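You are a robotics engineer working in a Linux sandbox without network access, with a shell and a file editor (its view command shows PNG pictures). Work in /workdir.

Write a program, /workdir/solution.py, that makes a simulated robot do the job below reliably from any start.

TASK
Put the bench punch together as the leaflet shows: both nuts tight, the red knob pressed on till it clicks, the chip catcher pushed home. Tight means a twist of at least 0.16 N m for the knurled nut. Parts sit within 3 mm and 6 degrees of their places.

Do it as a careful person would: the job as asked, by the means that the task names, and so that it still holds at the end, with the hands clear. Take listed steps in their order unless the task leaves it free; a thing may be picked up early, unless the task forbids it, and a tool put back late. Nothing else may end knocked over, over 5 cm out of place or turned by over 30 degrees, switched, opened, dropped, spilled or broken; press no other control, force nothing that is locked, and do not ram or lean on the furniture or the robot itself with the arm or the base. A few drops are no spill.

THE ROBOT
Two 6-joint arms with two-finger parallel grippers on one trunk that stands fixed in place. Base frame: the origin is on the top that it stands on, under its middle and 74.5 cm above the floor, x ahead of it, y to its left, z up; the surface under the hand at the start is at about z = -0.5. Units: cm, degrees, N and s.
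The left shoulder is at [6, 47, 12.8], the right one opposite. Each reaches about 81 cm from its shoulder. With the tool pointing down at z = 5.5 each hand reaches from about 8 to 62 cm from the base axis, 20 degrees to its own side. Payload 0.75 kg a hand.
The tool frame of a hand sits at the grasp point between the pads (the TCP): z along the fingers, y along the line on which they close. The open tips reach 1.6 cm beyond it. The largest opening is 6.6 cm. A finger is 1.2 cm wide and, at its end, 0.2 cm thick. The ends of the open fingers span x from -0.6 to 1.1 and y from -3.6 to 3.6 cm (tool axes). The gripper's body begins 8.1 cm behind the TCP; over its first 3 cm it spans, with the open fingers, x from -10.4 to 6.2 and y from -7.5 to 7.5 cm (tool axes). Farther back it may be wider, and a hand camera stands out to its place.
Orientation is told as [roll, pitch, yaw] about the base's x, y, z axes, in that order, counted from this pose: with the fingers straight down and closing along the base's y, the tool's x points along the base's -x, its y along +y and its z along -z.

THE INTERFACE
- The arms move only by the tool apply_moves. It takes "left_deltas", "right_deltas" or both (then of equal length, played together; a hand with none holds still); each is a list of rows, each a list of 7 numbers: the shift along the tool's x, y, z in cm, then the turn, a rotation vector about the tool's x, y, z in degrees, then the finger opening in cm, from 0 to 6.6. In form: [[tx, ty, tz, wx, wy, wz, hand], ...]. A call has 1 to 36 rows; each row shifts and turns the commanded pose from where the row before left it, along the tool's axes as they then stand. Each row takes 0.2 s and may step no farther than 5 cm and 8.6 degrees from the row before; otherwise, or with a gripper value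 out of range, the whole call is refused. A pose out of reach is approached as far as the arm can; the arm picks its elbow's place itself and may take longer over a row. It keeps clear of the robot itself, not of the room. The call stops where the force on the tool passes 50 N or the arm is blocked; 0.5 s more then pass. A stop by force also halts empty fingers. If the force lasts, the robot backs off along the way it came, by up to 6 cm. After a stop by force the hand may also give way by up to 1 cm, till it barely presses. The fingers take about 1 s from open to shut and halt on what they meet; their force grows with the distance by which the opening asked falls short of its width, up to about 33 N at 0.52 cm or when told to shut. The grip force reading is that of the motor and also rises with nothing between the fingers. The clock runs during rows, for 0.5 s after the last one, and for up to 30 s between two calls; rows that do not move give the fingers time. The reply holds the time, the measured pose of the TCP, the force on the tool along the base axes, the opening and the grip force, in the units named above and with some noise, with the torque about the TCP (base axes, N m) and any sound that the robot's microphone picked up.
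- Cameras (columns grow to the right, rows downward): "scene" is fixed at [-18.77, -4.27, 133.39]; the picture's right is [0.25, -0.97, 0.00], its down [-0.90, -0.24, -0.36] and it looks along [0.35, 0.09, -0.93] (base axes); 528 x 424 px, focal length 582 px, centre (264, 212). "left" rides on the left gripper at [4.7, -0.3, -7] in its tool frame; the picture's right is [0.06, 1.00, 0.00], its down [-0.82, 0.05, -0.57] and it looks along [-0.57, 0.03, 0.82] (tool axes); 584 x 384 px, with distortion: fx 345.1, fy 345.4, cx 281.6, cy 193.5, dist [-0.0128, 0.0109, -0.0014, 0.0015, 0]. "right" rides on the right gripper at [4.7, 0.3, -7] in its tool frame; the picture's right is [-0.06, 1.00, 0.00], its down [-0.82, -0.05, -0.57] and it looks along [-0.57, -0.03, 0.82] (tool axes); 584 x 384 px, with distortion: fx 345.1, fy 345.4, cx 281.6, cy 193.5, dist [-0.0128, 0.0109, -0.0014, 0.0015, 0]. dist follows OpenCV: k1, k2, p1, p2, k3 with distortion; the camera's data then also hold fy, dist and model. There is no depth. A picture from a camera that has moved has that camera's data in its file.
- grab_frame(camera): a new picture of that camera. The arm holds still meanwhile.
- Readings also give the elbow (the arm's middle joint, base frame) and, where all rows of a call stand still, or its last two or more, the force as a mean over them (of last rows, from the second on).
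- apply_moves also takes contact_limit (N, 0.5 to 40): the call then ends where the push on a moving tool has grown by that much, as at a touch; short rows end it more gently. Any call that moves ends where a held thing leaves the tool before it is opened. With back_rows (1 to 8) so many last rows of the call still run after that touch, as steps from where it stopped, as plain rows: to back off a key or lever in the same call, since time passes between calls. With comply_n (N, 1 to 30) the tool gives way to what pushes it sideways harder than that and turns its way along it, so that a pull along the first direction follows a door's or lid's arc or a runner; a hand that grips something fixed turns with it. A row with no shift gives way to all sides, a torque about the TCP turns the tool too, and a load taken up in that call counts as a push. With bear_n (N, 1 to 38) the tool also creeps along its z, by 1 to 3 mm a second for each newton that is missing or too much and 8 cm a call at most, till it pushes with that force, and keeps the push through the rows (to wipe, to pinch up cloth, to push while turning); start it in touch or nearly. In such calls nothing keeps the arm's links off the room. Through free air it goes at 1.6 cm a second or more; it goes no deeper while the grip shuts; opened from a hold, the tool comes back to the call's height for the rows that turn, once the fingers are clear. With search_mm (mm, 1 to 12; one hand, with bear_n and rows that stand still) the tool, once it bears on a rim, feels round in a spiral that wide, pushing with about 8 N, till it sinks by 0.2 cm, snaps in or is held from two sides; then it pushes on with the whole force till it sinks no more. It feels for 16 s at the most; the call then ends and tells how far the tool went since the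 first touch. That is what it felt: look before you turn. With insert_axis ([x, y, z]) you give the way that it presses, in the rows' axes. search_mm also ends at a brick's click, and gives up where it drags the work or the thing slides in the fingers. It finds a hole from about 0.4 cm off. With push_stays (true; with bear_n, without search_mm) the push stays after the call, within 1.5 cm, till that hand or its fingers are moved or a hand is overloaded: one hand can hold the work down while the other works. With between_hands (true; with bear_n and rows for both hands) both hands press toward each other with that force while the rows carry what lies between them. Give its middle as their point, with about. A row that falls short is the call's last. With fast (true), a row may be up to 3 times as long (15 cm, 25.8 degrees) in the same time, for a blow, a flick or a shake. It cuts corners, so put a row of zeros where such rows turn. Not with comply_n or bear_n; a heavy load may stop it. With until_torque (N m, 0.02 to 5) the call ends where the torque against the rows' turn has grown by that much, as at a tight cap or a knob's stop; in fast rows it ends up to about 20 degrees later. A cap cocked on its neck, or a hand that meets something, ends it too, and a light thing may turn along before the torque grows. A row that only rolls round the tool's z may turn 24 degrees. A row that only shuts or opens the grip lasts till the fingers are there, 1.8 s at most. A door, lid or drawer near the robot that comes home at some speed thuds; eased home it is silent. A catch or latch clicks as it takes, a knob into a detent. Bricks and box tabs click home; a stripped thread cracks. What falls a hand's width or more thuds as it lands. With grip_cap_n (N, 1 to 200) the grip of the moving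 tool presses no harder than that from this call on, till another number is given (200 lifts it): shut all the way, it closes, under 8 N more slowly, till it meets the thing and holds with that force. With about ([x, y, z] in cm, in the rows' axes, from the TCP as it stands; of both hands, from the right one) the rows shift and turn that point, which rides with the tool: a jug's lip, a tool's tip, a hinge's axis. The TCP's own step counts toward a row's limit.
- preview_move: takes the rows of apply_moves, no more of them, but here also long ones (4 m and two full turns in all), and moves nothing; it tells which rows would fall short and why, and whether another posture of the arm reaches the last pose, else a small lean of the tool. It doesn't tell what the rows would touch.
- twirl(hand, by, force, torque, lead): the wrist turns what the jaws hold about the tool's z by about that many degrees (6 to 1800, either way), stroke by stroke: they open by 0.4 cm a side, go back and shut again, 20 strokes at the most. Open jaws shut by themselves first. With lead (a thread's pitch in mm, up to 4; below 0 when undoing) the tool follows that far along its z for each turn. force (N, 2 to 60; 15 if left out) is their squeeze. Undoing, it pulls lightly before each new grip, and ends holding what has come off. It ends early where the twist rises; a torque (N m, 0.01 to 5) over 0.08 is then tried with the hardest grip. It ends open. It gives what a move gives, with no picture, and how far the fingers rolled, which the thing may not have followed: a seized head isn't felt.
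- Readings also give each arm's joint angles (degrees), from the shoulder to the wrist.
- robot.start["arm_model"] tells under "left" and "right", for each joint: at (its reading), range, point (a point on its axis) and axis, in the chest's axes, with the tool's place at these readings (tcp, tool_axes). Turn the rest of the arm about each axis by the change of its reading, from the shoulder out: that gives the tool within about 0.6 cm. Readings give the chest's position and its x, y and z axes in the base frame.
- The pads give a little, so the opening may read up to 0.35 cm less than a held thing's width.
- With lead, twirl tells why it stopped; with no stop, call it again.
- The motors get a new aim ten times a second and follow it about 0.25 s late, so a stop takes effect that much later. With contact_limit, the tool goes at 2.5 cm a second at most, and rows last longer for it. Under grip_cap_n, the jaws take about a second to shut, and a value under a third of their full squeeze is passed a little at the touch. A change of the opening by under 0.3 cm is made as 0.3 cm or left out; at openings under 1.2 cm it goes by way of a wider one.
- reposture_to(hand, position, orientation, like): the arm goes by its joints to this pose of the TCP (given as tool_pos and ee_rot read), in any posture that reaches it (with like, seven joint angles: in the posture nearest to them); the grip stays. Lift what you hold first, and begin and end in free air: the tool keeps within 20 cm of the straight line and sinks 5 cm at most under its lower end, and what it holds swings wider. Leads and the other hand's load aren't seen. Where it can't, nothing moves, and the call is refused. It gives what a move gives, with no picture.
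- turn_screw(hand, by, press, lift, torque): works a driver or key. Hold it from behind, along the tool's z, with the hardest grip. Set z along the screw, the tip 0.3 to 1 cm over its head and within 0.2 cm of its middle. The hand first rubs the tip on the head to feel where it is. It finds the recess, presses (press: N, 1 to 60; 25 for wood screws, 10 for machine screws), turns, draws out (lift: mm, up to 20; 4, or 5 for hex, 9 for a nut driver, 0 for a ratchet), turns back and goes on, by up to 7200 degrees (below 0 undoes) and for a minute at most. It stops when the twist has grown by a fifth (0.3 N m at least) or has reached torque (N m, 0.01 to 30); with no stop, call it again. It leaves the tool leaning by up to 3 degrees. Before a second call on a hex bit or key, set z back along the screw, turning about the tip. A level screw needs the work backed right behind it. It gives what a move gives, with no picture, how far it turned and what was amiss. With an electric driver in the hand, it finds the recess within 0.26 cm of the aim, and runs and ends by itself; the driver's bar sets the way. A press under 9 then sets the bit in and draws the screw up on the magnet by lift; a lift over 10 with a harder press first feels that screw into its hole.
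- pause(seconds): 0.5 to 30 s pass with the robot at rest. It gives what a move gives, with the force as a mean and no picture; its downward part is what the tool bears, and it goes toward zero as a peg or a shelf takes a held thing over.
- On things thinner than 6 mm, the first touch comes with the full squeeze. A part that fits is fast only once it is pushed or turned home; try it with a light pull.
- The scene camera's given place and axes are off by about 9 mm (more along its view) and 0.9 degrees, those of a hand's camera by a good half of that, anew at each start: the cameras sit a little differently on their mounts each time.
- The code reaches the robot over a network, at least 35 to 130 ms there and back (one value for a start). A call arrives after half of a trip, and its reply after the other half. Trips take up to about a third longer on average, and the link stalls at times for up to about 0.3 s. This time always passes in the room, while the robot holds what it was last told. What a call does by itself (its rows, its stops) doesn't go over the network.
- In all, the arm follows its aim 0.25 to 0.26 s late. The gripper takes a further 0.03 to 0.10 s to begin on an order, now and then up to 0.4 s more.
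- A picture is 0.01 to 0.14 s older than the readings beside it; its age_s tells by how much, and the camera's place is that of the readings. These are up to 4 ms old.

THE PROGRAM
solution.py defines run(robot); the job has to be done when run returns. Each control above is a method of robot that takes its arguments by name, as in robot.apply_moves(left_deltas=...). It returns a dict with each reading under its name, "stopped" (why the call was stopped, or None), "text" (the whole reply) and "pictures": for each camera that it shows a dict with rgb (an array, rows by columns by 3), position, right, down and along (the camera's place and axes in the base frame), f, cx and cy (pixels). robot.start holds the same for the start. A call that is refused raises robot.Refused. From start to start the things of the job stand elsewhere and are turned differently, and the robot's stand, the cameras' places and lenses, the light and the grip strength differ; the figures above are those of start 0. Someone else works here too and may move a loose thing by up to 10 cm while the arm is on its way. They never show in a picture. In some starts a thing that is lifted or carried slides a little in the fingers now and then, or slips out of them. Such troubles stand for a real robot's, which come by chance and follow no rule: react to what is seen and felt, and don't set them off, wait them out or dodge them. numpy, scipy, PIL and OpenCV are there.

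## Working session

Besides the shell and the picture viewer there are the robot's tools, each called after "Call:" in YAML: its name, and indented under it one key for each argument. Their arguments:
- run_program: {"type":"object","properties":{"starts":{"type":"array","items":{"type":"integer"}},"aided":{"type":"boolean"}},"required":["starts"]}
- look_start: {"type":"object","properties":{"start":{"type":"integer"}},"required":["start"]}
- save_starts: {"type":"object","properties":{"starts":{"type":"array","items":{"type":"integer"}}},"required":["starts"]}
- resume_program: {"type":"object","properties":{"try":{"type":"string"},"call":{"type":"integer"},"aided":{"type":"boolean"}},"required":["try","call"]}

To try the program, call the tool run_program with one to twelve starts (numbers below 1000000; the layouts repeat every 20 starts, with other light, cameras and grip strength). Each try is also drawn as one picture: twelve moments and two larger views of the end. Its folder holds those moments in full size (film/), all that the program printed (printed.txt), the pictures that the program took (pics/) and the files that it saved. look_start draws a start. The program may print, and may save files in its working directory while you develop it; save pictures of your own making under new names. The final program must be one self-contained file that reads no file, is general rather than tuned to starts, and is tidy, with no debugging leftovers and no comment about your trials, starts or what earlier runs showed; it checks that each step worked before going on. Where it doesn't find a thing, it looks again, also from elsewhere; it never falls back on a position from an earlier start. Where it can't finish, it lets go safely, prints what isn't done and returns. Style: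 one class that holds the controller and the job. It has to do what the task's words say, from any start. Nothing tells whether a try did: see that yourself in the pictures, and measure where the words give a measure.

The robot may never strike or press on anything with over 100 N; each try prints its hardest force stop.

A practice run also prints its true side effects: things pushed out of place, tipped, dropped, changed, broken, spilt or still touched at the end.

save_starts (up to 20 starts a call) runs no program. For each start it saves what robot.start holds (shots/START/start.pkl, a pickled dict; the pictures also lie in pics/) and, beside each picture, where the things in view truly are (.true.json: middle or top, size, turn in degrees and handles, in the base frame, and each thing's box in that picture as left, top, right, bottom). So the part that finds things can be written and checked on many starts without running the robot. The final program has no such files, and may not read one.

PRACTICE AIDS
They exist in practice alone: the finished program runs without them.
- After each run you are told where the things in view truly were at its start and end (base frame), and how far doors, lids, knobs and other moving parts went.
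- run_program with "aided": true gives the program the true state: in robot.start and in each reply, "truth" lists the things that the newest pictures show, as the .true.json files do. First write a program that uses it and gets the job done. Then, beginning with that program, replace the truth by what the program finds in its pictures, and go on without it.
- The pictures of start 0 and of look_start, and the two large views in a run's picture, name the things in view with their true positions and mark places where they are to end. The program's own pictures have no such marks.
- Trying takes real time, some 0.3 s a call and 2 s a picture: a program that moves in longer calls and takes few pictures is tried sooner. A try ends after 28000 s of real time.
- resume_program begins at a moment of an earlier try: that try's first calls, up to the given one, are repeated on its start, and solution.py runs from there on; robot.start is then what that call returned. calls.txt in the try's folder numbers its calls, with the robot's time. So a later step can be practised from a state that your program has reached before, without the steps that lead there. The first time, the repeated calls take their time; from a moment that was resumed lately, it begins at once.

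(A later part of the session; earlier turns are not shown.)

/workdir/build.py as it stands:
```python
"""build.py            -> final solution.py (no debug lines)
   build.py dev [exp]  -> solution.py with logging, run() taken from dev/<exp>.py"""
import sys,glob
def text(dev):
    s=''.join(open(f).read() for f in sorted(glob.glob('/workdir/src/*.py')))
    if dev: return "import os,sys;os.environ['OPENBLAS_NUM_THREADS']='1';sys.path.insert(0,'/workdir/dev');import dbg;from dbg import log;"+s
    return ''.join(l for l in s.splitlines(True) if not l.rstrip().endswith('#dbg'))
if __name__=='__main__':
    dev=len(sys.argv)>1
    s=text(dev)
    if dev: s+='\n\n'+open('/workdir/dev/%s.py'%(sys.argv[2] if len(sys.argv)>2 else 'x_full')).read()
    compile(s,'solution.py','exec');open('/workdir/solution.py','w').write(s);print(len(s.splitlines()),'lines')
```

```bash
cd /workdir && python3 build.py && sed -n 1,560p solution.py
```

```text
1893 lines
"""Puts the bench punch together with two soft-jointed arms and their hand cameras.

The robot first learns the errors of its cameras and joints by looking at the punch's base from many sides, and finds
all parts by fitting their edges to its pictures. It then follows the leaflet: bushes, guide block, springs, cutter
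pins, press bar, nuts, knob, chip catcher. Each part is looked at before it is taken, in the hand, and at its place;
a step that goes wrong is begun anew. Lengths are in cm, angles in degrees, forces in N.
"""
import itertools
from types import SimpleNamespace as Record

import cv2
import numpy as np
from numpy.linalg import inv, norm
from scipy.sparse.csgraph import dijkstra
from scipy.spatial.distance import cdist
from scipy.spatial.transform import Rotation

EX, EY, EZ = np.eye(3)
DEG = np.pi / 180


# ---------------------------------------------------------------------------- poses (4 x 4, cm)

def frame(rotation=np.eye(3), position=(0, 0, 0)):
    pose = np.eye(4)
    pose[:3, :3], pose[:3, 3] = rotation, position
    return pose


def shift(*offset):
    return frame(position=np.hstack(offset))


def turn(axis, degrees):
    return frame(cv2.Rodrigues(np.asarray(axis, float) * degrees * DEG)[0])


def from_twist(twist):
    """Pose from a shift (cm) and a rotation vector (degrees)."""
    return frame(cv2.Rodrigues(np.asarray(twist[3:], float) * DEG)[0], twist[:3])


def to_twist(pose):
    return np.r_[pose[:3, 3], Rotation.from_matrix(pose[:3, :3]).as_rotvec(degrees=True)]


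def adjoint(pose):
    """The matrix that takes a twist along a pose's own axes to the frame in which the pose is given."""
    rotation = pose[:3, :3]
    return np.block([[rotation, np.cross(pose[:3, 3], rotation.T).T * DEG], [np.zeros((3, 3)), rotation]])


def apply(pose, points):
    return np.asarray(points, float) @ pose[:3, :3].T + pose[:3, 3]


def unit(vectors):
    return vectors / np.maximum(norm(vectors, axis=-1, keepdims=True), 1e-9)


def angle_between(a, b):
    return np.arccos(np.clip(unit(a) @ unit(b), -1, 1)) / DEG


def swing(a, b):
    """The smallest rotation that takes direction a to direction b."""
    axis = np.cross(unit(a), unit(b))
    if norm(axis) < 1e-9:
        axis = np.cross(a, [0.6, 0.8, 0.1])
    return turn(unit(axis), angle_between(a, b))


def about(point, motion):
    return shift(point) @ motion @ shift(-np.asarray(point, float))


def heading(vector):
    return np.arctan2(vector[1], vector[0]) / DEG


def blend(a, b, share):
    rotation = to_twist(inv(a) @ b)[3:] * share
    return frame(a[:3, :3] @ turn(rotation, 1)[:3, :3], a[:3, 3] + share * (b[:3, 3] - a[:3, 3]))


# ---------------------------------------------------------------------------- shapes and their edges

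def make_shape(boxes=(), rods=(), rings=(), lines=(), spacing=0.3):
    """A rigid thing made of boxes (x0, x1, y0, y1, z0, z1) and upright rods (x, y, r, z0, z1).

    rings (x, y, r, z) and lines (from, to) are further edges, such as the mouths of holes.
    """
    boxes, rods = np.reshape(boxes, (-1, 3, 2)).astype(float), np.reshape(rods, (-1, 5)).astype(float)
    shape = Record(boxes=boxes, rods=rods, spacing=spacing)
    points, tangents = [], []

    def along(a, b):
        count = max(2, int(norm(b - a) / spacing))
        return a + np.outer((np.arange(count) + 0.5) / count, b - a)

    for box, axis, i, j in itertools.product(boxes, range(3), (0, 1), (0, 1)):
        u, v = (axis + 1) % 3, (axis + 2) % 3
        ends = np.zeros((2, 3))
        ends[:, axis], ends[:, u], ends[:, v] = box[axis], box[u, i], box[v, j]
        edge = along(*ends)
        filled = sum(distance_to(shape, edge + a * np.eye(3)[u] + b * np.eye(3)[v]) < 0
                     for a in (-0.02, 0.02) for b in (-0.02, 0.02))
        points.append(edge[filled % 2 == 1])
        tangents.append(np.tile(np.eye(3)[axis], (len(points[-1]), 1)))
    for a, b in np.reshape(lines, (-1, 2, 3)).astype(float):
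        points.append(along(a, b))
        tangents.append(np.tile(unit(b - a), (len(points[-1]), 1)))
    for x, y, radius, z in [*rings, *((*rod[:3], z) for rod in rods for z in rod[3:])]:
        angles = np.linspace(0, 2 * np.pi, max(20, int(2 * np.pi * radius / spacing)), endpoint=False)
        outward = np.c_[np.cos(angles), np.sin(angles), 0 * angles]
        points.append([x, y, z] + radius * outward)
        tangents.append(np.cross(EZ, outward))
    shape.points, shape.tangents = np.vstack(points), np.vstack(tangents)
    shape.low, shape.high = shape.points.min(0), shape.points.max(0)
    shape.middle = (shape.low + shape.high) / 2
    return shape


def distance_to(shape, points):
    """Signed distance from points in the shape's own frame to its surface."""
    nearest = np.full(len(points), np.inf)
    excesses = [np.maximum(box[:, 0] - points, points - box[:, 1]) for box in shape.boxes]
    excesses += [np.c_[np.hypot(points[:, 0] - x, points[:, 1] - y) - radius,
                       np.maximum(z0 - points[:, 2], points[:, 2] - z1)] for x, y, radius, z0, z1 in shape.rods]
    for excess in excesses:
        nearest = np.minimum(nearest, norm(np.maximum(excess, 0), axis=1) + np.minimum(excess.max(1), 0))
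    return nearest


def hidden_by(shape, points, eye, margin):
    """Which of the points the shape, grown by margin, hides from the eye (all in the shape's frame)."""
    rays = eye - points
    rays[np.abs(rays) < 1e-9] = 1e-9
    hidden = np.zeros(len(points), bool)
    for box in shape.boxes:
        a, b = (box[:, 0] - margin - points) / rays, (box[:, 1] + margin - points) / rays
        hidden |= np.maximum(np.minimum(a, b).max(1), 0) < np.minimum(np.maximum(a, b).min(1), 1)
    for x, y, radius, z0, z1 in shape.rods:
        offset, square = points[:, :2] - [x, y], (rays[:, :2] ** 2).sum(1)
        middle = -(offset * rays[:, :2]).sum(1) / square
        half = np.sqrt(np.maximum(middle ** 2 - ((offset ** 2).sum(1) - (radius + margin) ** 2) / square, 0))
        a, b = (z0 - margin - points[:, 2]) / rays[:, 2], (z1 + margin - points[:, 2]) / rays[:, 2]
        hidden |= (np.maximum(np.maximum(np.minimum(a, b), middle - half), 0)
                   < np.minimum(np.minimum(np.maximum(a, b), middle + half), 1))
    return hidden


def outline(shape, eye):
    """Points and tangents of the edges that a shape shows to an eye given in its own frame."""
    points, tangents = [shape.points], [shape.tangents]
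    for x, y, radius, z0, z1 in shape.rods:
        offset = eye[:2] - [x, y]
        if norm(offset) > 1.5 * radius:
            count = max(2, int((z1 - z0) / shape.spacing))
            heights = z0 + (np.arange(count) + 0.5) / count * (z1 - z0)
            for side in (-1, 1):
                angle = np.arctan2(offset[1], offset[0]) + side * np.arccos(radius / norm(offset))
                points.append([x + radius * np.cos(angle), y + radius * np.sin(angle), 0] + np.outer(heights, EZ))
                tangents.append(np.tile(EZ, (count, 1)))
    points, tangents = np.vstack(points), np.vstack(tangents)
    seen = ~hidden_by(shape, points, eye, -0.015)
    return points[seen], tangents[seen]


# ---------------------------------------------------------------------------- fitting shapes to pictures

def make_view(picture):
    """An undistorted picture, with its tones in linear light: brightness and two colour differences."""
    lens = np.array([[picture["f"], 0, picture["cx"] - 0.5],
                     [0, picture.get("fy", picture["f"]), picture["cy"] - 0.5], [0, 0, 1]])
    rgb = np.asarray(picture["rgb"], np.float32)
    if "dist" in picture:
        maps = cv2.initUndistortRectifyMap(lens, np.asarray(picture["dist"], float), None, lens,
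                                           rgb.shape[1::-1], cv2.CV_32FC1)
        rgb = np.clip(cv2.remap(rgb, *maps, cv2.INTER_CUBIC, borderMode=cv2.BORDER_REPLICATE), 0, 255)
    red, green, blue = cv2.split(cv2.GaussianBlur(rgb ** 2, (0, 0), 0.7))
    tones = cv2.merge([(red + 2 * green + blue) / 4, 1.2 * (red - blue), 1.2 * (green - (red + blue) / 2)])
    return Record(rgb=np.uint8(rgb), tones=tones, lens=lens, free=np.ones(rgb.shape[:2], np.uint8),
                  blockers=[], fields={})


def as_contrast(change, brightness):
    """A change of tone scaled so that edges in the shade count as much as those in the light."""
    level = np.sqrt(brightness + 25)
    return change / (2 * level * (level + 60))


def camera_pose(picture):
    axes = np.c_[picture["right"], picture["down"], picture["along"]]
    return frame(Rotation.from_matrix(axes).as_matrix(), picture["position"])


def project(view, points):
    return points[..., :2] / np.maximum(points[..., 2:], 0.1) * view.lens.diagonal()[:2] + view.lens[:2, 2]


def sample(image, pixels, border=cv2.BORDER_REPLICATE):
    pixels = np.asarray(pixels, np.float32)
    values = cv2.remap(image, pixels.reshape(len(pixels), -1, 2), None, cv2.INTER_LINEAR, borderMode=border)
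    return values.reshape(pixels.shape[:-1] + image.shape[2:])


def in_sight(view, points, own=None):
    """Which points (camera frame) lie in the picture, hidden neither by the fingers nor by a known thing."""
    seen = points[:, 2] > 2
    if seen.any():
        seen &= sample(view.free, project(view, points), cv2.BORDER_CONSTANT) > 0
    for thing, thing_from_camera in view.blockers:
        if thing is not own and seen.any():
            seen[seen] = ~hidden_by(thing.shape, apply(thing_from_camera, points[seen]), thing_from_camera[:3, 3], 0.03)
    return seen


def visible_edges(view, thing, camera_from_thing):
    """Edge points of a thing that a view should show: (own frame, pixels, normals in the picture)."""
    points, tangents = outline(thing.shape, inv(camera_from_thing)[:3, 3])
    local = apply(camera_from_thing, points)
    seen = in_sight(view, local, thing)
    points, local = points[seen], local[seen]
    pixels = project(view, local)
    run = unit(project(view, local + 0.01 * tangents[seen] @ camera_from_thing[:3, :3].T) - pixels)
    return points, pixels, run[:, ::-1] * [-1, 1]


def edge_strength(view, pixels, normals, reach):
    """Change of tone and brightness at each edge point, every half pixel from -reach to reach along its normal."""
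    offsets = np.arange(-reach - 0.5, reach + 0.75, 0.5)
    spots = pixels[:, None] + offsets[:, None] * normals[:, None]
    run = (normals[:, ::-1] * [1, -1])[:, None]
    profile = sum(sample(view.tones, spots + side * run) for side in (-1.2, 0, 1.2)) / 3
    return offsets[1:-1], norm(profile[:, 2:] - profile[:, :-2], axis=2), profile[:, 2:-2, 0]


def nearest_edges(view, pixels, normals, reach):
    """For each edge point, how far along its normal the likeliest real edge lies, and a weight for it."""
    offsets, strength, brightness = edge_strength(view, pixels, normals, reach)
    left, middle, right = strength[:, :-2], strength[:, 1:-1], strength[:, 2:]
    contrast = np.minimum(as_contrast(middle, brightness), 0.15)
    merit = np.where((middle >= left) & (middle > right) & (contrast > 0.012), np.sqrt(contrast), 0)
    best = np.arange(len(pixels)), np.argmax(merit * np.exp(-(offsets[1:-1] / reach) ** 2), axis=1)
    bend = np.minimum(left[best] - 2 * middle[best] + right[best], -1e-6)
    found = offsets[1:-1][best[1]] + np.clip(0.25 * (left[best] - right[best]) / bend, -0.25, 0.25)
    return found, np.minimum(merit[best] ** 2 / 0.05, 1)


def fit_pose(pose, sightings, spread, reaches=(8, 5, 3, 2, 2), prior=None):
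    """Adjust a pose until model edges lie on the edges in the pictures.

    A sighting (view, thing, before, after) has the thing at before @ pose @ after in the view's camera frame.
    spread is how far (cm, degrees, along the pose's own axes) the result may plausibly lie from prior.
    Returns the pose, the share of edge points that met an edge, their number, and the covariance.
    """
    prior = pose if prior is None else prior
    stiffness = np.diag(1 / np.asarray(spread, float) ** 2)
    result = Record(pose=pose, share=0.0, count=0, covariance=inv(stiffness))
    for reach in reaches:
        slopes, gaps, weights = [], [], []
        for view, thing, before, after in sightings:
            mount = before @ pose
            points, pixels, normals = visible_edges(view, thing, mount @ after)
            if len(points):
                points = apply(after, points)
                local = apply(mount, points)
                pull = normals * view.lens.diagonal()[:2] / local[:, 2:]
                pull = np.c_[pull, -(pull * local[:, :2]).sum(1) / local[:, 2]] @ mount[:3, :3]
                gap, weight = nearest_edges(view, pixels, normals, reach)
                slopes.append(np.c_[pull, np.cross(points, pull) * DEG])
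                gaps.append(gap)
                weights.append(weight)
        if not gaps:
            break
        slopes, gaps, weights = np.vstack(slopes), np.hstack(gaps), np.hstack(weights)
        strayed, step, noise = to_twist(inv(prior) @ pose), np.zeros(6), max(1.0, reach / 3)
        for scale in np.maximum(np.array([1, 0.5, 0.3, 0.2, 0.2]) * reach, 0.5):
            trust = weights / (1 + ((gaps - slopes @ step) / scale) ** 2) ** 2 / noise ** 2
            normal = slopes.T @ (slopes * trust[:, None]) + stiffness
            step = np.linalg.solve(normal, slopes.T @ (trust * gaps) - stiffness @ strayed)
        pose = pose @ from_twist(step)
        met = np.sqrt(weights) * (np.abs(gaps - slopes @ step) < 1.0)
        result = Record(pose=pose, share=met.mean(), count=met.sum(), covariance=inv(normal))
    return result


def edge_field(view, blur):
    """Thin edges as vectors at twice their angle, smeared out by blur pixels, for coarse matching."""
    if not view.fields:
        gx, gy = (cv2.Scharr(view.tones, -1, i, 1 - i, scale=1 / 32) for i in (1, 0))
        doubled = np.dstack([(gx * gx - gy * gy).sum(2), 2 * (gx * gy).sum(2)])
        strength = as_contrast(np.sqrt(norm(doubled, axis=2)), view.tones[..., 0])
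        angle = np.arctan2(doubled[..., 1], doubled[..., 0]) / 2
        grid, across = np.dstack(np.indices(angle.shape)[::-1]), np.dstack([np.cos(angle), np.sin(angle)])
        near = np.maximum(*(sample(strength, grid + side * across) for side in (-1, 1)))
        far = np.minimum(*(sample(strength, grid + side * across) for side in (-3, 3)))
        crest = (strength >= near) * np.sqrt(np.clip((strength - far - 0.008) / 0.04, 0, 1))
        view.fields[0] = np.int8(100 * unit(doubled) * (crest * view.free)[..., None])
    if blur not in view.fields:
        smeared = cv2.GaussianBlur(np.float32(view.fields[0]), (0, 0), blur) * blur * 2.5
        view.fields[blur] = np.int16(np.dstack([smeared * view.free[..., None], view.free]))
    return view.fields[blur]


def match_shifts(view, points, tangents, offsets, blur):
    """How well edge points (camera frame) meet the picture's edges at each offset: (sum of fits, points in sight)."""
    field, sums, counts = edge_field(view, blur), [], []
    (fx, _, cx), (_, fy, cy), _ = view.lens.tolist()
    points, (tx, ty, tz) = np.float32(points), np.float32(tangents).T
    for batch in np.array_split(np.float32(offsets), 1 + len(offsets) // 500):
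        x, y, z = (batch[:, i, None] + points[:, i] for i in range(3))
        x, y = x / np.maximum(z, 0.01), y / np.maximum(z, 0.01)
        columns, rows, du, dv = x * fx + cx, y * fy + cy, tx - tz * x, ty - tz * y
        found = cv2.remap(field, columns, rows, cv2.INTER_NEAREST)
        fits = (found[..., 0] * (dv * dv - du * du) - found[..., 1] * 2 * du * dv) / (du * du + dv * dv + 1e-9)
        sums.append(np.minimum(fits / 100, 1).sum(1))
        counts.append(found[..., 2].sum(1))
    return np.hstack(sums), np.hstack(counts)


def lattice(xs, ys, zs=(0,)):
    return np.stack(np.meshgrid(xs, ys, zs, indexing="ij"), -1).reshape(-1, 3).astype(float)


def span(limit, step):
    return np.arange(-round(limit / step), round(limit / step) + 1) * step


# ---------------------------------------------------------------------------- the arms

SIDES = {"left": 1, "right": -1}
FINGERS_DOWN = turn(EY, 180)
JOINT_AXES = (2, 1, 1, 2, 1, 2)
STIFFNESS = np.array([1.25, 4.2, 4.0, 0.9, 1.5, 0.35])        # N m for each degree that a joint lags its aim
FRICTION_LAG = np.array([0.27, 0.75, 0.4, 0.1, 0.1, 0.22])    # degrees of lag that friction alone holds
SAG = np.array([0, -0.45, 0.05, 0, 0, 0])                     # degrees of lag that weight usually adds
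RUN_UP = np.array([0.25, 0.4, 0.4, 0.4, 0.4, 0.7])            # degrees that each joint turns to be sure of its lag
WIGGLE_RATES = np.array([0, 0, 0, 1.05, 1.4, 0.75])           # radians of phase for each row
OPEN = 6.6
PADS = np.array([0.33, 0, 1.15])                              # where the fingertips hold a part, in the tool frame
TIPS = np.array([0.38, 0, 1.55])
LEEWAY = 1.1                                                  # how much wider than a part the fingers open
TRAVEL_GAP, ARM_GAP = 2.6, 1.6
LIFT = 4.0 * EZ                                               # frees any part from its holder
REGRIP = 2.5                                                  # what setting a part down costs in a plan
STAND = make_shape(boxes=[(-14, 17, y - 10.5, y + 10.5, -2, 0) for y in (-47, 47)],
                   rods=[(0, 0, 5.8, -2, 3), (0, 0, 2.5, 0, 90),
                         *((6, y, radius, 0, top) for y in (-47, 47) for radius, top in ((10.3, 0.7), (9, 8), (7.8, 16)))])


def make_chain(start, hand):
    """Link lengths and joint ranges of one arm; the left arm's angles are counted like the right one's."""
    model = start["arm_model"][hand]
    points, used = np.array(model["point"]), [0, 1, 3, 4, 5, 6]
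    upper = points[3] - points[1]
    return Record(shoulder=points[1] + start["chest position"], upper=norm(upper), fore=norm(points[5] - points[3]),
                  hand=norm(model["tcp"] - points[5]), crook=angle_between(upper, EZ) * np.sign(
                      upper[:2] @ (points[5] - points[1])[:2]) - model["at"][1],
                  limits=np.array(model["range"])[used], used=used,
                  signs=np.where(np.array(JOINT_AXES) == 2, -SIDES[hand], 1))


def link_frames(chain, joints):
    """The frames of the six joints and, last, of the tool."""
    links = (chain.shoulder, (0, 0, 0), turn(EY, chain.crook)[:3, 2] * chain.upper, EZ * chain.fore, (0, 0, 0), (0, 0, 0))
    pose, frames = np.eye(4), []
    for link, axis, angle in zip(links, JOINT_AXES, joints):
        pose = pose @ frame(cv2.Rodrigues(np.eye(3)[axis] * angle * DEG)[0], link)
        frames.append(pose)
    return frames + [pose @ shift(0, 0, chain.hand)]


def forward(chain, joints):
    return link_frames(chain, joints)[-1]


def jacobian(chain, joints):
    """Shift (cm) and turn (rad) of the tool along the base axes for one radian of each joint."""
    *frames, tool = link_frames(chain, joints)
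    axes = np.array([pose[:3, axis] for pose, axis in zip(frames, JOINT_AXES)])
    return np.c_[np.cross(axes, tool[:3, 3] - np.array(frames)[:, :3, 3]), axes].T


def inverse(chain, pose):
    """Joint angles, elbow up and wrist bent forward, for a pose of the tool; None beyond the arm's length."""
    wrist = pose[:3, 3] - chain.hand * pose[:3, 2] - chain.shoulder
    span = norm(wrist)
    if not 3 < span < chain.upper + chain.fore - 0.05:
        return None
    raised = np.arccos((chain.upper ** 2 + span ** 2 - chain.fore ** 2) / (2 * chain.upper * span)) / DEG
    lowered = np.arccos((chain.fore ** 2 + span ** 2 - chain.upper ** 2) / (2 * chain.fore * span)) / DEG
    slope, waist = angle_between(wrist, EZ), heading(wrist)
    shoulder = slope - raised - chain.crook
    rest = (turn(EZ, waist) @ turn(EY, slope + lowered))[:3, :3].T @ pose[:3, :3]
    return np.array([waist, shoulder, slope + lowered - shoulder, heading(rest[:, 2]),
                     np.arccos(np.clip(rest[2, 2], -1, 1)) / DEG, heading([-rest[2, 0], rest[2, 1]])])


def finger_edges(width):
    """The edges of both fingers that the hand's own camera sees, in the tool frame."""
    lines = np.array([[(0.87, -0.01, 1.56), (-0.118, -0.01, 1.56)], [(-0.118, -0.015, 1.56), (-1.768, 0.446, -3)],
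                      [(0.87, 0.2, 1.56), (1.466, 1.49, -1.4)]]) + EY * width / 2
    return Record(shape=make_shape(lines=np.vstack([lines, lines * [1, -1, 1]]), spacing=0.12))


def mask_fingers(view, camera_from_tool, width):
    blade = [(0.87, 0, 1.54), (-0.11, 0, 1.54), (0.87, 0.19, 1.54), (-2.3, 0.6, -4.5), (1.95, 2.56, -3.85),
             (1.95, 0.55, -3.85), (-2.3, 3, -4.5)]
    for side in (-1, 1):
        root = list(itertools.product((-2.3, 2.45 - 0.15 * side), (1.5, 6), (-4.4, -4.8)))
        for corners in (blade, root):
            pixels = project(view, apply(camera_from_tool, (corners + EY * width / 2) * [1, side, 1]))
            hull = cv2.convexHull(np.round(pixels).astype(np.int32))
            cv2.fillConvexPoly(view.free, hull, 0)
            cv2.polylines(view.free, [hull], True, 0, 7)


def gripper_spheres(width, lens):
    """Spheres (x, y, z, radius) in the tool frame that cover the gripper; the finger ends come first."""
    spheres = []
    for z in (1.42, 1.05, 0.55, -0.1, -0.95, -2.0, -3.2, -4.6, -6.5):
        rise = 1.54 - max(z, -4.6)
        radius = min(0.1 + 0.17 * rise, 1.1)
        for x in np.linspace(radius - 0.11 - 0.363 * rise, 0.87 + 0.2 * rise + 0.8 * (z < -4) - radius, 3):
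            spheres += [(x, side * (width / 2 + 0.1 * rise + radius), z, radius) for side in (-1, 1)]
    spheres += [(x, y, -9.3, 1.35) for x in (-1, 1) for y in np.linspace(-6.4, 6.4, 9)]
    spheres += [(*(lens + [0.5, 0, -0.7]), 1.3), (3.3, 0, -8.7, 1.0), (5.2, 0, -8.0, 1.1)]
    spheres += [(x, y, z, 2.2) for x, z in ((-9.7, -12.6), (-7.3, -13.6)) for y in (-1.5, 1.5)]
    spheres += [(-0.7, 0, z, 3.6) for z in (-12.5, -16)] + [(0, 0, -20, 4.5)]
    return np.array(spheres)


# ---------------------------------------------------------------------------- the things on the bench
# Each thing's frame is in the middle of its underside, z up as the leaflet shows it. The base's slot faces -y.

POST_X, DIE_X = 10.2, 4.0
FLOOR_Z, ROOF_Z, DECK_Z, PEDESTAL_Z, SHOULDER_Z, POST_Z = 0.52, 2.52, 3.4, 4.49, 10.75, 11.92
PAIR = (-1, 1)
ROUND = ("bush", "spring", "pin", "nut", "knob")
FLAT = ("bar", "guide", "catcher")
BOARDS = ("parts board", "bar board")
FIXTURES = ("base", *BOARDS)
SOLID = ("base", *FLAT, *ROUND)
ROUND_PARTS = 9
TIGHT, WRIST_FRICTION = 0.16, 0.12                            # N m
HOLD_DOWN = 28                                                # N on the base while the catcher goes in
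SEATED = 0.35                                                 # how near its place a part may be let go
TRIES = 6                                                     # of each step
SURE = 18                                                     # merit of a fit that leaves no doubt


def mirrored(x0, x1, *rest):
    return [(-x1, -x0, *rest), (x0, x1, *rest)]


SHAPES = {
    "base": make_shape(
        boxes=[(-11.8, 11.8, -5, 5, 0.22, FLOOR_Z), *mirrored(6.04, 11.8, -5, 5, 0.4, ROOF_Z),
               *mirrored(5.65, 7, -3.95, 4.9, 0.4, ROOF_Z), (-7, 7, 3.5, 5, 0.4, ROOF_Z),
               (-11.8, 11.8, -2.98, 5, ROOF_Z, DECK_Z), (-10, 10, 1.36, 2.97, DECK_Z, PEDESTAL_Z),
               *mirrored(9.14, 11.54, -1.98, 2.97, DECK_Z, PEDESTAL_Z)],
        rods=[(s * POST_X, 0, 0.395, PEDESTAL_Z, POST_Z - 0.05) for s in PAIR],
        rings=[(s * DIE_X, 0, 0.76, DECK_Z) for s in PAIR]),
    "bush": make_shape(rods=[(0, 0, 0.67, 0, 0.82), (0, 0, 1.1, 0.8, 1.7)],
                       rings=[(0, 0, 0.31, 0), (0, 0, 0.31, 1.7)], spacing=0.13),
    "guide": make_shape(boxes=[(-11.39, 11.39, -1.79, 1.79, 0, 1.36)],
                        rods=[(s * DIE_X, 0, 0.45, 1.36, 1.8) for s in PAIR],
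                        rings=[(s * x, 0, r, z) for s in PAIR for x, r, z in (
                            (POST_X, 0.42, 0), (POST_X, 0.42, 1.36), (DIE_X, 0.31, 0), (DIE_X, 0.31, 1.8))]),
    "spring": make_shape(rods=[(0, 0, 0.82, 0.08, 2.32)], rings=[(0, 0, 0.64, 0.08), (0, 0, 0.64, 2.32)], spacing=0.13),
    "pin": make_shape(rods=[(0, 0, 0.3, 0.08, 3.62), (0, 0, 0.85, 3.6, 4.6)], rings=[(0, 0, 0.75, 4.7)], spacing=0.13),
    "bar": make_shape(boxes=[(-11.38, 11.38, -1.99, 1.99, 0, 1.09)], rods=[(0, 0, 0.4, 1.09, 2.05)],
                      rings=[(s * POST_X, 0, 0.44, z) for s in PAIR for z in (0, 1.09)]),
    "nut": make_shape(rods=[(0, 0, 0.81, 0, 0.42), (0, 0, 1.34, 0.4, 1.4)],
                      rings=[(0, 0, 0.43, 0), (0, 0, 0.43, 1.4)], spacing=0.13),
    "knob": make_shape(rods=[(0, 0, 1.11, 0, 1.35), (0, 0, 2.17, 1.33, 2.18)], rings=[(0, 0, 1.27, 2.7)], spacing=0.2),
    "catcher": make_shape(boxes=[(-5.4, 5.4, -2.15, 4.42, 0, 0.2), *mirrored(5.22, 5.4, -2.15, 4.42, 0, 1.8),
                                 (-5.4, 5.4, -2.15, -1.97, 0, 1.8), (-5.4, 5.4, 4.24, 4.42, 0, 1.8),
                                 (-1.18, 1.18, -4.45, -2.15, 0.25, 1.5)]),
    "parts board": make_shape(
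        boxes=[(-8.48, 8.48, -13.48, 13.48, 0, 0.8), *mirrored(1.91, 5.09, -4.09, -0.91, 0.8, 1.68),
               *mirrored(2.11, 4.89, 8.11, 10.89, 0.8, 3.58)],
        rods=[(s * 3.5, 3.5, 0.4, 0.8, 1.9) for s in PAIR],
        rings=[(s * 3.5, y, r, z) for s in PAIR for y, r, z in ((-2.5, 0.76, 1.68), (9.5, 0.345, 3.58))], spacing=0.4),
    "bar board": make_shape(boxes=[(-12.48, 12.48, -13.48, 13.48, 0, 0.8), *mirrored(6.1, 6.9, 0.05, 4.65, 0.8, 1.78),
                                   *mirrored(6.1, 6.9, 7.65, 12.2, 0.8, 1.78)], spacing=0.4),
    "leaflet": make_shape(boxes=[(-21, 21, 0, 29.7, -0.3, 0)], spacing=0.7),
}

# The ways in which a round part may come to rest: its tilt, and in how many directions that is tried.
RESTS = {
    "bush": ((0, 1), (30, 6), (62, 12), (90, 12), (120, 12), (150, 6), (180, 1)),
    "spring": ((0, 1), (30, 6), (62, 12), (90, 13)),
    "pin": ((0, 1), (66, 24), (82, 24), (97, 24), (180, 1)),
    "nut": ((0, 1), (25, 6), (50, 12), (90, 12), (125, 12), (155, 6), (180, 1)),
    "knob": ((0, 1), (28, 8), (54, 14), (90, 14), (150, 8), (180, 1)),
}

# Where the pads can hold each part, how wide it is there, how it is turned between them, and how far it may pitch.
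# Only the first hold serves to fit the part; the others serve to lay it down more handily.
ACROSS, ALONG = [turn(EZ, 0), turn(EZ, 180)], [turn(EZ, 90), turn(EZ, 270)]
ENDWISE = [spin @ turn(EX, 90) for spin in ACROSS]
HOLDS = {
    "base": [((0, 2.165, 4.15), 1.61, ACROSS, 40)],
    "bush": [((0, 0, z), 2.18, ACROSS[:1], 140) for z in (1.32, 0.95)] + [((0, 0.1, 0.85), 1.7, ENDWISE, 0)],
    "guide": [((x, 0, 0.7), 3.58, ACROSS[:1], 40) for x in (0, -2.2, 2.2)],
    "spring": [((0, 0, 1.3), 1.64, ACROSS[:1], 140), ((0, 0.1, 1.2), 2.4, ENDWISE, 0)],
    "pin": [((0, 0, z), 1.69, ACROSS[:1], 140) for z in (4.15, 3.8)] + [((0, 0.3, 2.35), 4.7, ENDWISE, 0)],
    "bar": [((x, 0, 0.6), 3.98, ACROSS[:1], 40) for x in (0, -2.6, 2.6)],
    "nut": [((0, 0, z), 2.64, ACROSS[:1], 140) for z in (0.85, 0.55)] + [((0, 0.1, 0.7), 1.4, ENDWISE, 0)],
    "knob": [((0, 0, z), 4.36, ACROSS[:1], 140) for z in (1.6, 1.4)],
    "catcher": [((0, -3.6, 0.95), 2.36, ALONG, 40), ((0, 4.33, 1.0), 0.2, ACROSS, 40),
                *(((s * 5.31, 0.8, 1.0), 0.2, ALONG, 40) for s in PAIR)],
}

# The turns that leave a part looking the same.
SPINS = [turn(EZ, angle) for angle in range(0, 360, 15)]
SYMMETRIES = {**dict.fromkeys(ROUND, SPINS), "guide": SPINS[::12], "bar": SPINS[::12], "catcher": SPINS[:1],
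              "spring": SPINS + [about(1.2 * EZ, turn(EY, 180)) @ spin for spin in SPINS]}

# The leaflet's steps: part, its place on the base, and where, seen from that place, it starts to fit.
# A part may be let go short of its place: it drops the rest of the way, or the catcher gets a new grip.
STEPS = [Record(number=number, kind=kind, seat=shift(place), entry=entry, short=unit(entry) * [0, 2.8, 0.3])
         for number, (kind, place, entry) in enumerate((
             *(("bush", (s * DIE_X, 0, 2.6), 0.8 * EZ) for s in PAIR),
             ("guide", (0, 0, 4.56), (POST_Z - 4.56) * EZ),
             *(("spring", (s * DIE_X, 0, 5.97), 0.43 * EZ) for s in PAIR),
             *(("pin", (s * DIE_X, 0, 4.8), 1.5 * EZ) for s in PAIR),
             ("bar", (0, 0, 9.5), (POST_Z - 9.5) * EZ),
             *(("nut", (s * POST_X, 0, 10.7), (POST_Z - 10.7) * EZ) for s in PAIR),
             ("knob", (0, 0, 10.65), 0.9 * EZ),
             ("catcher", (0, -2.25, FLOOR_Z + 0.1), -7.15 * EY)))]

# How deep a part has to be on its posts or in its slot to stay there when it is let go.
CAUGHT_AT = {"guide": 0.4, "bar": 0.4, "nut": 0.15, "knob": 0.4, "catcher": 0.7}

# The places (x, y) that the left hand's camera looks at to see its half of the bench.
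SURVEY = np.array([(15, 14), (28, 14), (41, 14), (41, 27), (28, 27), (15, 27), (20, 38), (30, 40), (41, 40)])
WIDE_SURVEY = np.array([(11, 30), (11, 10), (25, 5), (38, 5), (36, 20), (24, 22), (26, 37), (28, 52), (42, 48), (48, 35), (48, 20)])


def make_thing(kind, pose=None, merit=0):
    return Record(kind=kind, shape=SHAPES[kind], pose=pose, merit=merit, step=None)


def mating_spots(kind):
    """The spots of a part, in its own frame, that have to meet a post, a hole or the slot."""
    return np.outer(PAIR, EX) * POST_X if kind in ("guide", "bar") else np.zeros((1, 3))


def middle_of(thing):
    return apply(thing.pose, thing.shape.middle)


def resting(shape, attitude):
    """A shape in an attitude, with its middle over the origin and its lowest point at z = 0."""
    x, y, _ = apply(attitude, shape.middle)
    return shift(-x, -y, -apply(attitude, shape.points)[:, 2].min()) @ attitude
```

```bash
cd /workdir && sed -n 561,900p solution.py
```

```text
class PunchAssembler:
    """Drives both arms and puts the bench punch together."""

    def __init__(self, robot):
        self.robot, self.cause, self.home = robot, None, None
        self.troubles = (RuntimeError, LookupError, ValueError, robot.Refused)
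        self.hands = [Record(name=name, chain=make_chain(robot.start, name), offsets=np.zeros(6), play=-SAG,
                             sag=SAG, opening=OPEN, held=None, tried=[], bound_for=[]) for name in SIDES]
        self.things = [make_thing(kind) for kind in SHAPES if kind not in ROUND]
        self.base = self.all_of("base")[0]
        self.sightings, self.last_seen, self.heard = [], {}, ""
        self.table = -0.5
        self.take_readings(robot.start)
        for hand in self.hands:
            hand.aim = hand.read.copy()
            hand.told_mount = inv(camera_pose(robot.start["pictures"][hand.name])) @ forward(hand.chain, hand.read)
            hand.mount = hand.finger_mount = hand.told_mount

    def all_of(self, *kinds):
        return [thing for thing in self.things if thing.kind in kinds]

    # ------------------------------------------------------------------------ talking to the robot

    def take_readings(self, reply):
        self.reply = reply
        self.heard += str(reply.get("heard", ""))
        for hand in self.hands:
            rotation = Rotation.from_euler("xyz", reply[hand.name + "_ee_rot"], degrees=True).as_matrix()
            joints = np.array(reply[hand.name + "_joint angles"])[hand.chain.used] * hand.chain.signs
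            finer = inverse(hand.chain, frame(rotation, reply[hand.name + "_tool_pos"]) @ FINGERS_DOWN)
            hand.read = finer if finer is not None and np.abs(finer - joints).max() < 2 else joints
            hand.width = reply[hand.name + "_width"]

    def joints(self, hand):
        return hand.read + hand.offsets

    def tool(self, hand):
        return forward(hand.chain, self.joints(hand))

    def other(self, hand):
        return self.hands[self.hands[0] is hand]

    def rows_through(self, hand, aims):
        """Rows that lead through the aims, which are joint angles as the motors count them."""
        pose, rows = forward(hand.chain, hand.aim), []
        for aim in aims:
            goal = forward(hand.chain, aim)
            step = to_twist(inv(pose) @ goal)
            widest = 23.5 if norm(step[:5]) < 1e-7 else 8.4
            for left in range(int(max(norm(step[:3]) / 4.8, norm(step[3:]) / widest)) + 1, 0, -1):
                following = blend(pose, goal, 1 / left)
                rows.append([*np.round(to_twist(inv(pose) @ following), 6).tolist(), float(hand.opening)])
                pose = following
            hand.play, hand.aim = np.clip(hand.play + aim - hand.aim, -FRICTION_LAG, FRICTION_LAG), np.array(aim)
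        return rows

    def send(self, hand, aims, touching=False, brace=None, **options):
        """Take an arm through its aims, and the other one meanwhile to the aim brace; False if they were stopped.

        A joint lags its aim by its play within the friction, which follows from the aims, and by its sag under
        weight, which is learned from every move in free air. A stop takes the strain off both arms.
        """
        rows, partner = self.rows_through(hand, aims), self.other(hand)
        moves = {hand.name + "_deltas": rows}
        if brace is not None:
            moves[partner.name + "_deltas"] = self.rows_through(partner, [*np.linspace(partner.aim, brace, len(rows))[1:], brace])
        for first in range(0, len(rows), 36):
            batch = {name: deltas[first:first + 36] for name, deltas in moves.items()}
            self.take_readings(self.robot.apply_moves(**batch, **options))
            if self.reply["stopped"] or "out of reach" in self.reply["text"]:
                for arm in self.hands if self.reply["stopped"] else [hand]:
                    arm.aim, arm.sag, arm.play = arm.read.copy(), SAG, -SAG
                return False
        if not touching:
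            hand.sag = hand.aim - hand.read - hand.play
        return True

    def set_opening(self, hand, opening):
        hand.opening = float(np.clip(opening, 0, OPEN))
        self.send(hand, [hand.aim] * 2)

    # ------------------------------------------------------------------------ reach and clearance

    def solve(self, hand, pose):
        """Joint angles for a pose of the tool, or None unless it lies comfortably within reach."""
        joints = inverse(hand.chain, pose)
        if joints is None or joints[2] < 30 or joints[4] < 12 or abs(joints[3]) > 110:
            return None
        read = joints - hand.offsets
        return joints if np.all((read > hand.chain.limits[:, 0] + 4) & (read < hand.chain.limits[:, 1] - 4)) else None

    def arm_spheres(self, hand, joints, spheres):
        frames = link_frames(hand.chain, joints)
        links = [frames[a][:3, 3] + share * (frames[a + 1][:3, 3] - frames[a][:3, 3])
                 for a, share in ((2, 0.8), (2, 0.6), (2, 0.4), (2, 0.2), (2, 0))]
        return np.vstack([apply(frames[-1], spheres[:, :3]), links]), np.r_[spheres[:, 3], [4.0] * len(links)]

    def clearances(self, hand, path, opening, load=None, ignore=()):
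        """For each set of joint angles, the room around each sphere of the arm and of a load (thing, grip)."""
        spheres = gripper_spheres(opening, inv(hand.mount)[:3, 3])
        if load:
            points = load[0].shape.points
            points = apply(load[1], points[::1 + len(points) // 90])
            spheres = np.vstack([spheres, np.c_[points, np.zeros(len(points))]])
        placed = [self.arm_spheres(hand, joints, spheres) for joints in path]
        centres, radii = np.vstack([centre for centre, _ in placed]), placed[0][1]
        room = np.minimum(centres[:, 2] - self.table, self.room_at(centres, ignore))
        partner = self.other(hand)
        for joints in [self.joints(partner), *partner.bound_for]:
            others, sizes = self.arm_spheres(partner, joints, gripper_spheres(partner.width, inv(partner.mount)[:3, 3]))
            room = np.minimum(room, (cdist(centres, others) - sizes).min(1) - ARM_GAP)
        return room.reshape(len(path), -1) - radii

    def room_at(self, points, ignore=()):
        """Distance from points to the robot's stand and all things known to lie about."""
        room = distance_to(STAND, points)
        for thing in self.things:
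            if thing.pose is not None and not any(thing is skipped for skipped in ignore):
                local = apply(inv(thing.pose), points)
                near = np.all((local > thing.shape.low - 8) & (local < thing.shape.high + 8), axis=1)
                if near.any():
                    room[near] = np.minimum(room[near], distance_to(thing.shape, local[near]))
        return room

    def fouls_stand(self, hand, joints, opening):
        """Whether the robot would stop short of a posture so as to keep clear of its own body."""
        centres, radii = self.arm_spheres(hand, joints, gripper_spheres(opening, inv(hand.mount)[:3, 3]))
        if (distance_to(STAND, centres) - radii).min() > 4:
            return False
        poses = [forward(hand.chain, aim) for aim in np.linspace(hand.aim, joints - hand.offsets + [0, 0, 0.7, 0, -0.7, 0], 6)]
        rows = [[*to_twist(inv(a) @ b).tolist(), float(min(opening, OPEN))] for a, b in zip(poses, poses[1:])]
        return " %d (row" % len(rows) in self.robot.preview_move(**{hand.name + "_deltas": rows})["text"]

    def load_of(self, hand):
        return (hand.held, hand.grip) if hand.held else None

    # ------------------------------------------------------------------------ moving

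    def raised(self, hand, joints, height):
        """Joint angles with the tool at least so high above the table, drawn in where the reach needs it."""
        pose = forward(hand.chain, joints)
        rise = self.table + height - pose[2, 3]
        if rise <= 0:
            return joints
        inward = unit((hand.chain.shoulder - pose[:3, 3]) * [1, 1, 0])
        for pull in (0, 0.15, 0.3, 0.5):
            higher = self.solve(hand, shift(rise * (EZ + pull * inward)) @ pose)
            if higher is not None and np.abs(higher - joints).max() < 90:
                return higher
        return joints - np.eye(6)[1] * rise / max(norm(pose[:3, 3] - hand.chain.shoulder), 30) / DEG

    def drawn_back(self, hand, joints, distance):
        """Joint angles with the tool drawn back along its fingers, where the reach allows it."""
        behind = self.solve(hand, forward(hand.chain, joints) @ shift(0, 0, -distance))
        return behind if behind is not None and np.abs(behind - joints).max() < 45 else joints

    def leg(self, hand, a, b, pace):
        """Joint angles from a to b in rows of at most about pace cm, easing in and out."""
        ends = [forward(hand.chain, joints)[:3, 3] for joints in (a, (a + b) / 2, b)]
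        length = max(norm(np.diff(ends, axis=0), axis=1).sum(), 0.4 * np.abs(b - a).max())
        shares = np.linspace(0, 1, int(1.3 * length / pace + np.sqrt(length / pace)) + 2)[1:]
        return [a + (b - a) * (share - 0.8 * np.sin(2 * np.pi * share) / (2 * np.pi)) for share in shares]

    def route(self, hand, goal):
        """Corner points of the lowest way to the goal that keeps clear of everything, or None."""
        start, best = self.joints(hand), (-np.inf, None)
        for back, detour, height in sorted(itertools.product((0, 7), range(6), (0, 7, 11, 15, 19, 23, 28)),
                                           key=lambda way: (way[1] > 1, way[0], way[2])):
            first, last = self.drawn_back(hand, start, back), self.drawn_back(hand, goal, back)
            a, b = self.raised(hand, first, height), self.raised(hand, last, height)
            folded = self.raised(hand, (a + b) / 2 + [0, -18, 26, 0, -8, 0], height)
            midway = (a, folded, np.r_[a[:5], b[5]], np.r_[b[:5], a[5]], np.r_[folded[:5], b[5]],
                      self.parked(hand))[detour]
            corners = [start, first, a, midway, b, last, goal]
            path = [start] + [joints for a, b in zip(corners, corners[1:]) for joints in self.leg(hand, a, b, 2.0)]
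            room = self.clearances(hand, path, hand.width, self.load_of(hand)).min(1)
            gone = np.r_[0, np.cumsum(np.abs(np.diff(path, axis=0)).max(1))]
            wanted = np.minimum(TRAVEL_GAP, np.minimum(room[0] + 0.04 * gone, room[-1] + 0.04 * (gone[-1] - gone)) - 0.1)
            spare = (room - wanted).min()
            if spare >= 0:
                return corners
            if np.all(room > np.minimum(wanted - 0.3, 0.9)):
                best = max(best, (spare, corners), key=lambda option: option[0])
        return best[1]

    def travel(self, hand, goal):
        """Take a clear way to the goal. A sag far from the usual means that the robot has shifted its own aim."""
        drift = hand.sag - np.clip(hand.sag, SAG - 0.7, SAG + 0.7)
        hand.aim, hand.sag = hand.aim - drift, hand.sag - drift
        corners = self.route(hand, goal)
        if corners is None:
            raise RuntimeError("no clear way for the %s arm" % hand.name)
        path = [joints for a, b in zip(corners, corners[1:]) if np.abs(b - a).max() > 1e-6
                for joints in self.leg(hand, a, b, 2.8 if hand.held else 3.8)]
        if path and not self.follow(hand, path):
            raise RuntimeError("the %s arm was stopped on its way" % hand.name)

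    def parked(self, hand):
        return np.array([12 * SIDES[hand.name], -22, 105, 0, 90, np.clip(self.joints(hand)[5], -90, 90)])

    def park(self, *hands):
        for hand in hands:
            if np.abs(self.joints(hand) - self.parked(hand))[:3].max() > 5:
                self.travel(hand, self.parked(hand))

    def strain(self, hand, force):
        """How far the soft joints must be aimed beyond where they are for the fingertips to push by a force (N)."""
        wrench = np.r_[force, np.cross(self.tool(hand)[:3, :3] @ PADS, force)] / 100
        return wrench @ jacobian(hand.chain, self.joints(hand)) / STIFFNESS

    def follow(self, hand, path, force=(0, 0, 0), wiggle=0, **options):
        """Take the joints through true angles, allowing for their sag and friction and for a force to push with.

        Meanwhile the wrist may wiggle by some degrees.
        """
        aims, play, last, strain = [], hand.play, self.joints(hand), self.strain(hand, force)
        for row, joints in enumerate(path, 1 - len(path)):
            way = np.clip((joints - last) / 0.12, -1, 1)
            play = play + way ** 2 * (np.sign(way) * FRICTION_LAG - play)
            last = np.where(np.abs(way) == 1, joints, last)
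            aims.append(joints - hand.offsets + hand.sag + play + strain + wiggle * np.sin(row * WIGGLE_RATES))
        return self.send(hand, aims + aims[-1:], **options)

    def reach(self, hand, pose):
        joints = inverse(hand.chain, pose)
        if joints is None:
            raise RuntimeError("out of the %s arm's reach" % hand.name)
        return joints

    def glide(self, hand, pose, pace=1.0, **options):
        """Move the tool straight from where it truly is to a pose, by pace cm a row."""
        here = self.tool(hand)
        count = int(norm(to_twist(inv(here) @ pose) * np.repeat([1, 0.1], 3)) / pace) + 1
        return self.follow(hand, [self.reach(hand, blend(here, pose, (row + 1) / count)) for row in range(count)], **options)

    def sneak(self, hand, pose, away):
        """Come to a pose exactly: from a little way off, with every joint turning one way only, in ever shorter steps."""
        goal, sag = self.reach(hand, pose), hand.sag
        way = goal - self.reach(hand, shift(away) @ pose)
        way = np.where(way < 0, -1, 1) * np.maximum(np.abs(way), RUN_UP)
        self.follow(hand, np.linspace(self.joints(hand), goal - 1.3 * way, 4)[1:])
        for stage, share in enumerate((0.75, 0.3, 0, 0)):
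            start = self.joints(hand)
            rest = goal - share * way - start
            if stage == 3 and (self.tool(hand) - pose)[:3, 3] @ unit(away) < 0.13:
                break
            ahead = rest * way <= 0
            lag = np.where(ahead, hand.play, np.sign(way) * FRICTION_LAG) + hand.sag - hand.offsets
            aims = list(np.linspace(start, start + rest * ~ahead, 6)[1:] + lag)
            self.send(hand, aims + aims[-1:], touching=stage == 3)
            if (self.tool(hand) - forward(hand.chain, goal - share * way))[:3, 3] @ unit(away) > 0.8 + share:
                hand.sag = sag
                self.glide(hand, shift(away) @ self.tool(hand))
                raise RuntimeError("the %s hand met something" % hand.name)

    def roll(self, hand, angle, pace, **options):
        """Turn the wrist alone to an angle, by pace degrees a row."""
        rows = int(abs(angle - hand.aim[5]) / pace) + 1
        return self.send(hand, np.linspace(hand.aim, np.r_[hand.aim[:5], angle], rows + 1)[1:], True, **options)

    def aim_beyond(self, hand, joints, force):
        """The aim at which the fingertips push by a force (N, base axes) once the joints are at the given angles."""
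        lag = joints - self.joints(hand) + self.strain(hand, force)
        return hand.read + hand.sag + lag + np.clip(lag, -FRICTION_LAG, FRICTION_LAG)

    def lean(self, hand, aim, **options):
        return self.send(hand, [*np.linspace(hand.aim, aim, 6)[1:], aim], touching=True, **options)

    def bear(self, hand, force):
        """Stay in place and push by a force; False if the fingertips found nothing firm."""
        before = self.tool(hand)
        self.lean(hand, self.aim_beyond(hand, self.joints(hand), force))
        return norm((self.tool(hand) - before)[:3, 3]) < 1

    # ------------------------------------------------------------------------ looking

    def look(self, hand):
        picture = self.robot.grab_frame(camera=hand.name)["pictures"][hand.name]
        view = make_view(picture)
        view.hand, view.read = hand, inverse(hand.chain, camera_pose(picture) @ hand.told_mount)
        view.load = self.load_of(hand)
        if view.read is None:
            view.read = hand.read
        mask_fingers(view, hand.finger_mount, hand.width)
        return view

    def camera(self, view):
        """The pose of the bench in a view's camera frame."""
        if view.hand is None:
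            return view.fixed
        return view.hand.mount @ inv(forward(view.hand.chain, view.read + view.hand.offsets))

    def stance(self, hand, point, lean, roll, spin):
        """An orientation of the tool at a point: leaning away from the shoulder and sideways, spun about itself."""
        return turn(EZ, heading(point - hand.chain.shoulder)) @ turn(EX, roll) @ turn(EY, 180 - lean) @ turn(EZ, spin)

    def effort(self, hand, joints):
        return np.abs(joints - self.joints(hand)).max() / 100

    def look_at(self, hand, point, distance, cost, ignore=()):
        """Take a picture of a point from the free place with the least cost(line of sight, tool pose).

        If there is none at this distance, it is tried from farther off.
        """
        options, lens = [], inv(hand.mount)
        for angles in itertools.product((-10, 5, 20, 35, 50), (-20, 0, 20), range(-160, 161, 20)):
            pose = self.stance(hand, point, *angles)
            pose = shift(point - apply(pose @ lens, EZ * distance)) @ pose
            joints = self.solve(hand, pose)
            if joints is not None:
                options.append((cost((pose @ lens)[:3, 2], pose) + self.effort(hand, joints), joints, pose @ lens))
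        for _, joints, eye in sorted(options, key=lambda option: option[0]):
            sight_line = point + np.outer(np.arange(2.5, distance, 0.5), -eye[:3, 2])
            if (self.room_at(sight_line, ignore).min() > 0.3
                    and self.clearances(hand, [joints], hand.width, self.load_of(hand)).min() > TRAVEL_GAP
                    and self.route(hand, joints) is not None and not self.fouls_stand(hand, joints, OPEN)):
                self.travel(hand, joints)
                return [self.look(hand)]
        return self.look_at(hand, point, distance + 5, cost, ignore) if distance < 25 else []

    def fit(self, thing, views, pose, spread, reaches=(8, 5, 3, 2, 2), pivot=None):
        """Fit a thing to the views; spread counts along the axes of the pivot, or else along the thing's own."""
        pivot, sightings = pose if pivot is None else pivot, []
        for view in views:
            camera = self.camera(view)
            view.blockers = [(other, inv(camera @ other.pose)) for other in self.things if other.pose is not None]
            if view.load:
                view.blockers.append((view.load[0], inv(view.hand.mount @ view.load[1])))
            sightings.append((view, thing, camera, inv(pivot) @ pose))
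            if thing is self.base:
                sightings += [(view, rider, camera, inv(pivot) @ pose @ STEPS[rider.step].seat)
                              for rider in self.fitted()]
        found = fit_pose(pivot, sightings, spread, reaches)
        found.kind, found.pose = thing.kind, found.pose @ inv(pivot) @ pose
        found.merit = found.count * (1 - 0.4 / max(found.share, 0.01)) * thing.shape.spacing * (1 + 0.4 * (thing.kind == "spring"))
        return found

    def match(self, shape, views, poses, offsets, blur, detail=70):
```

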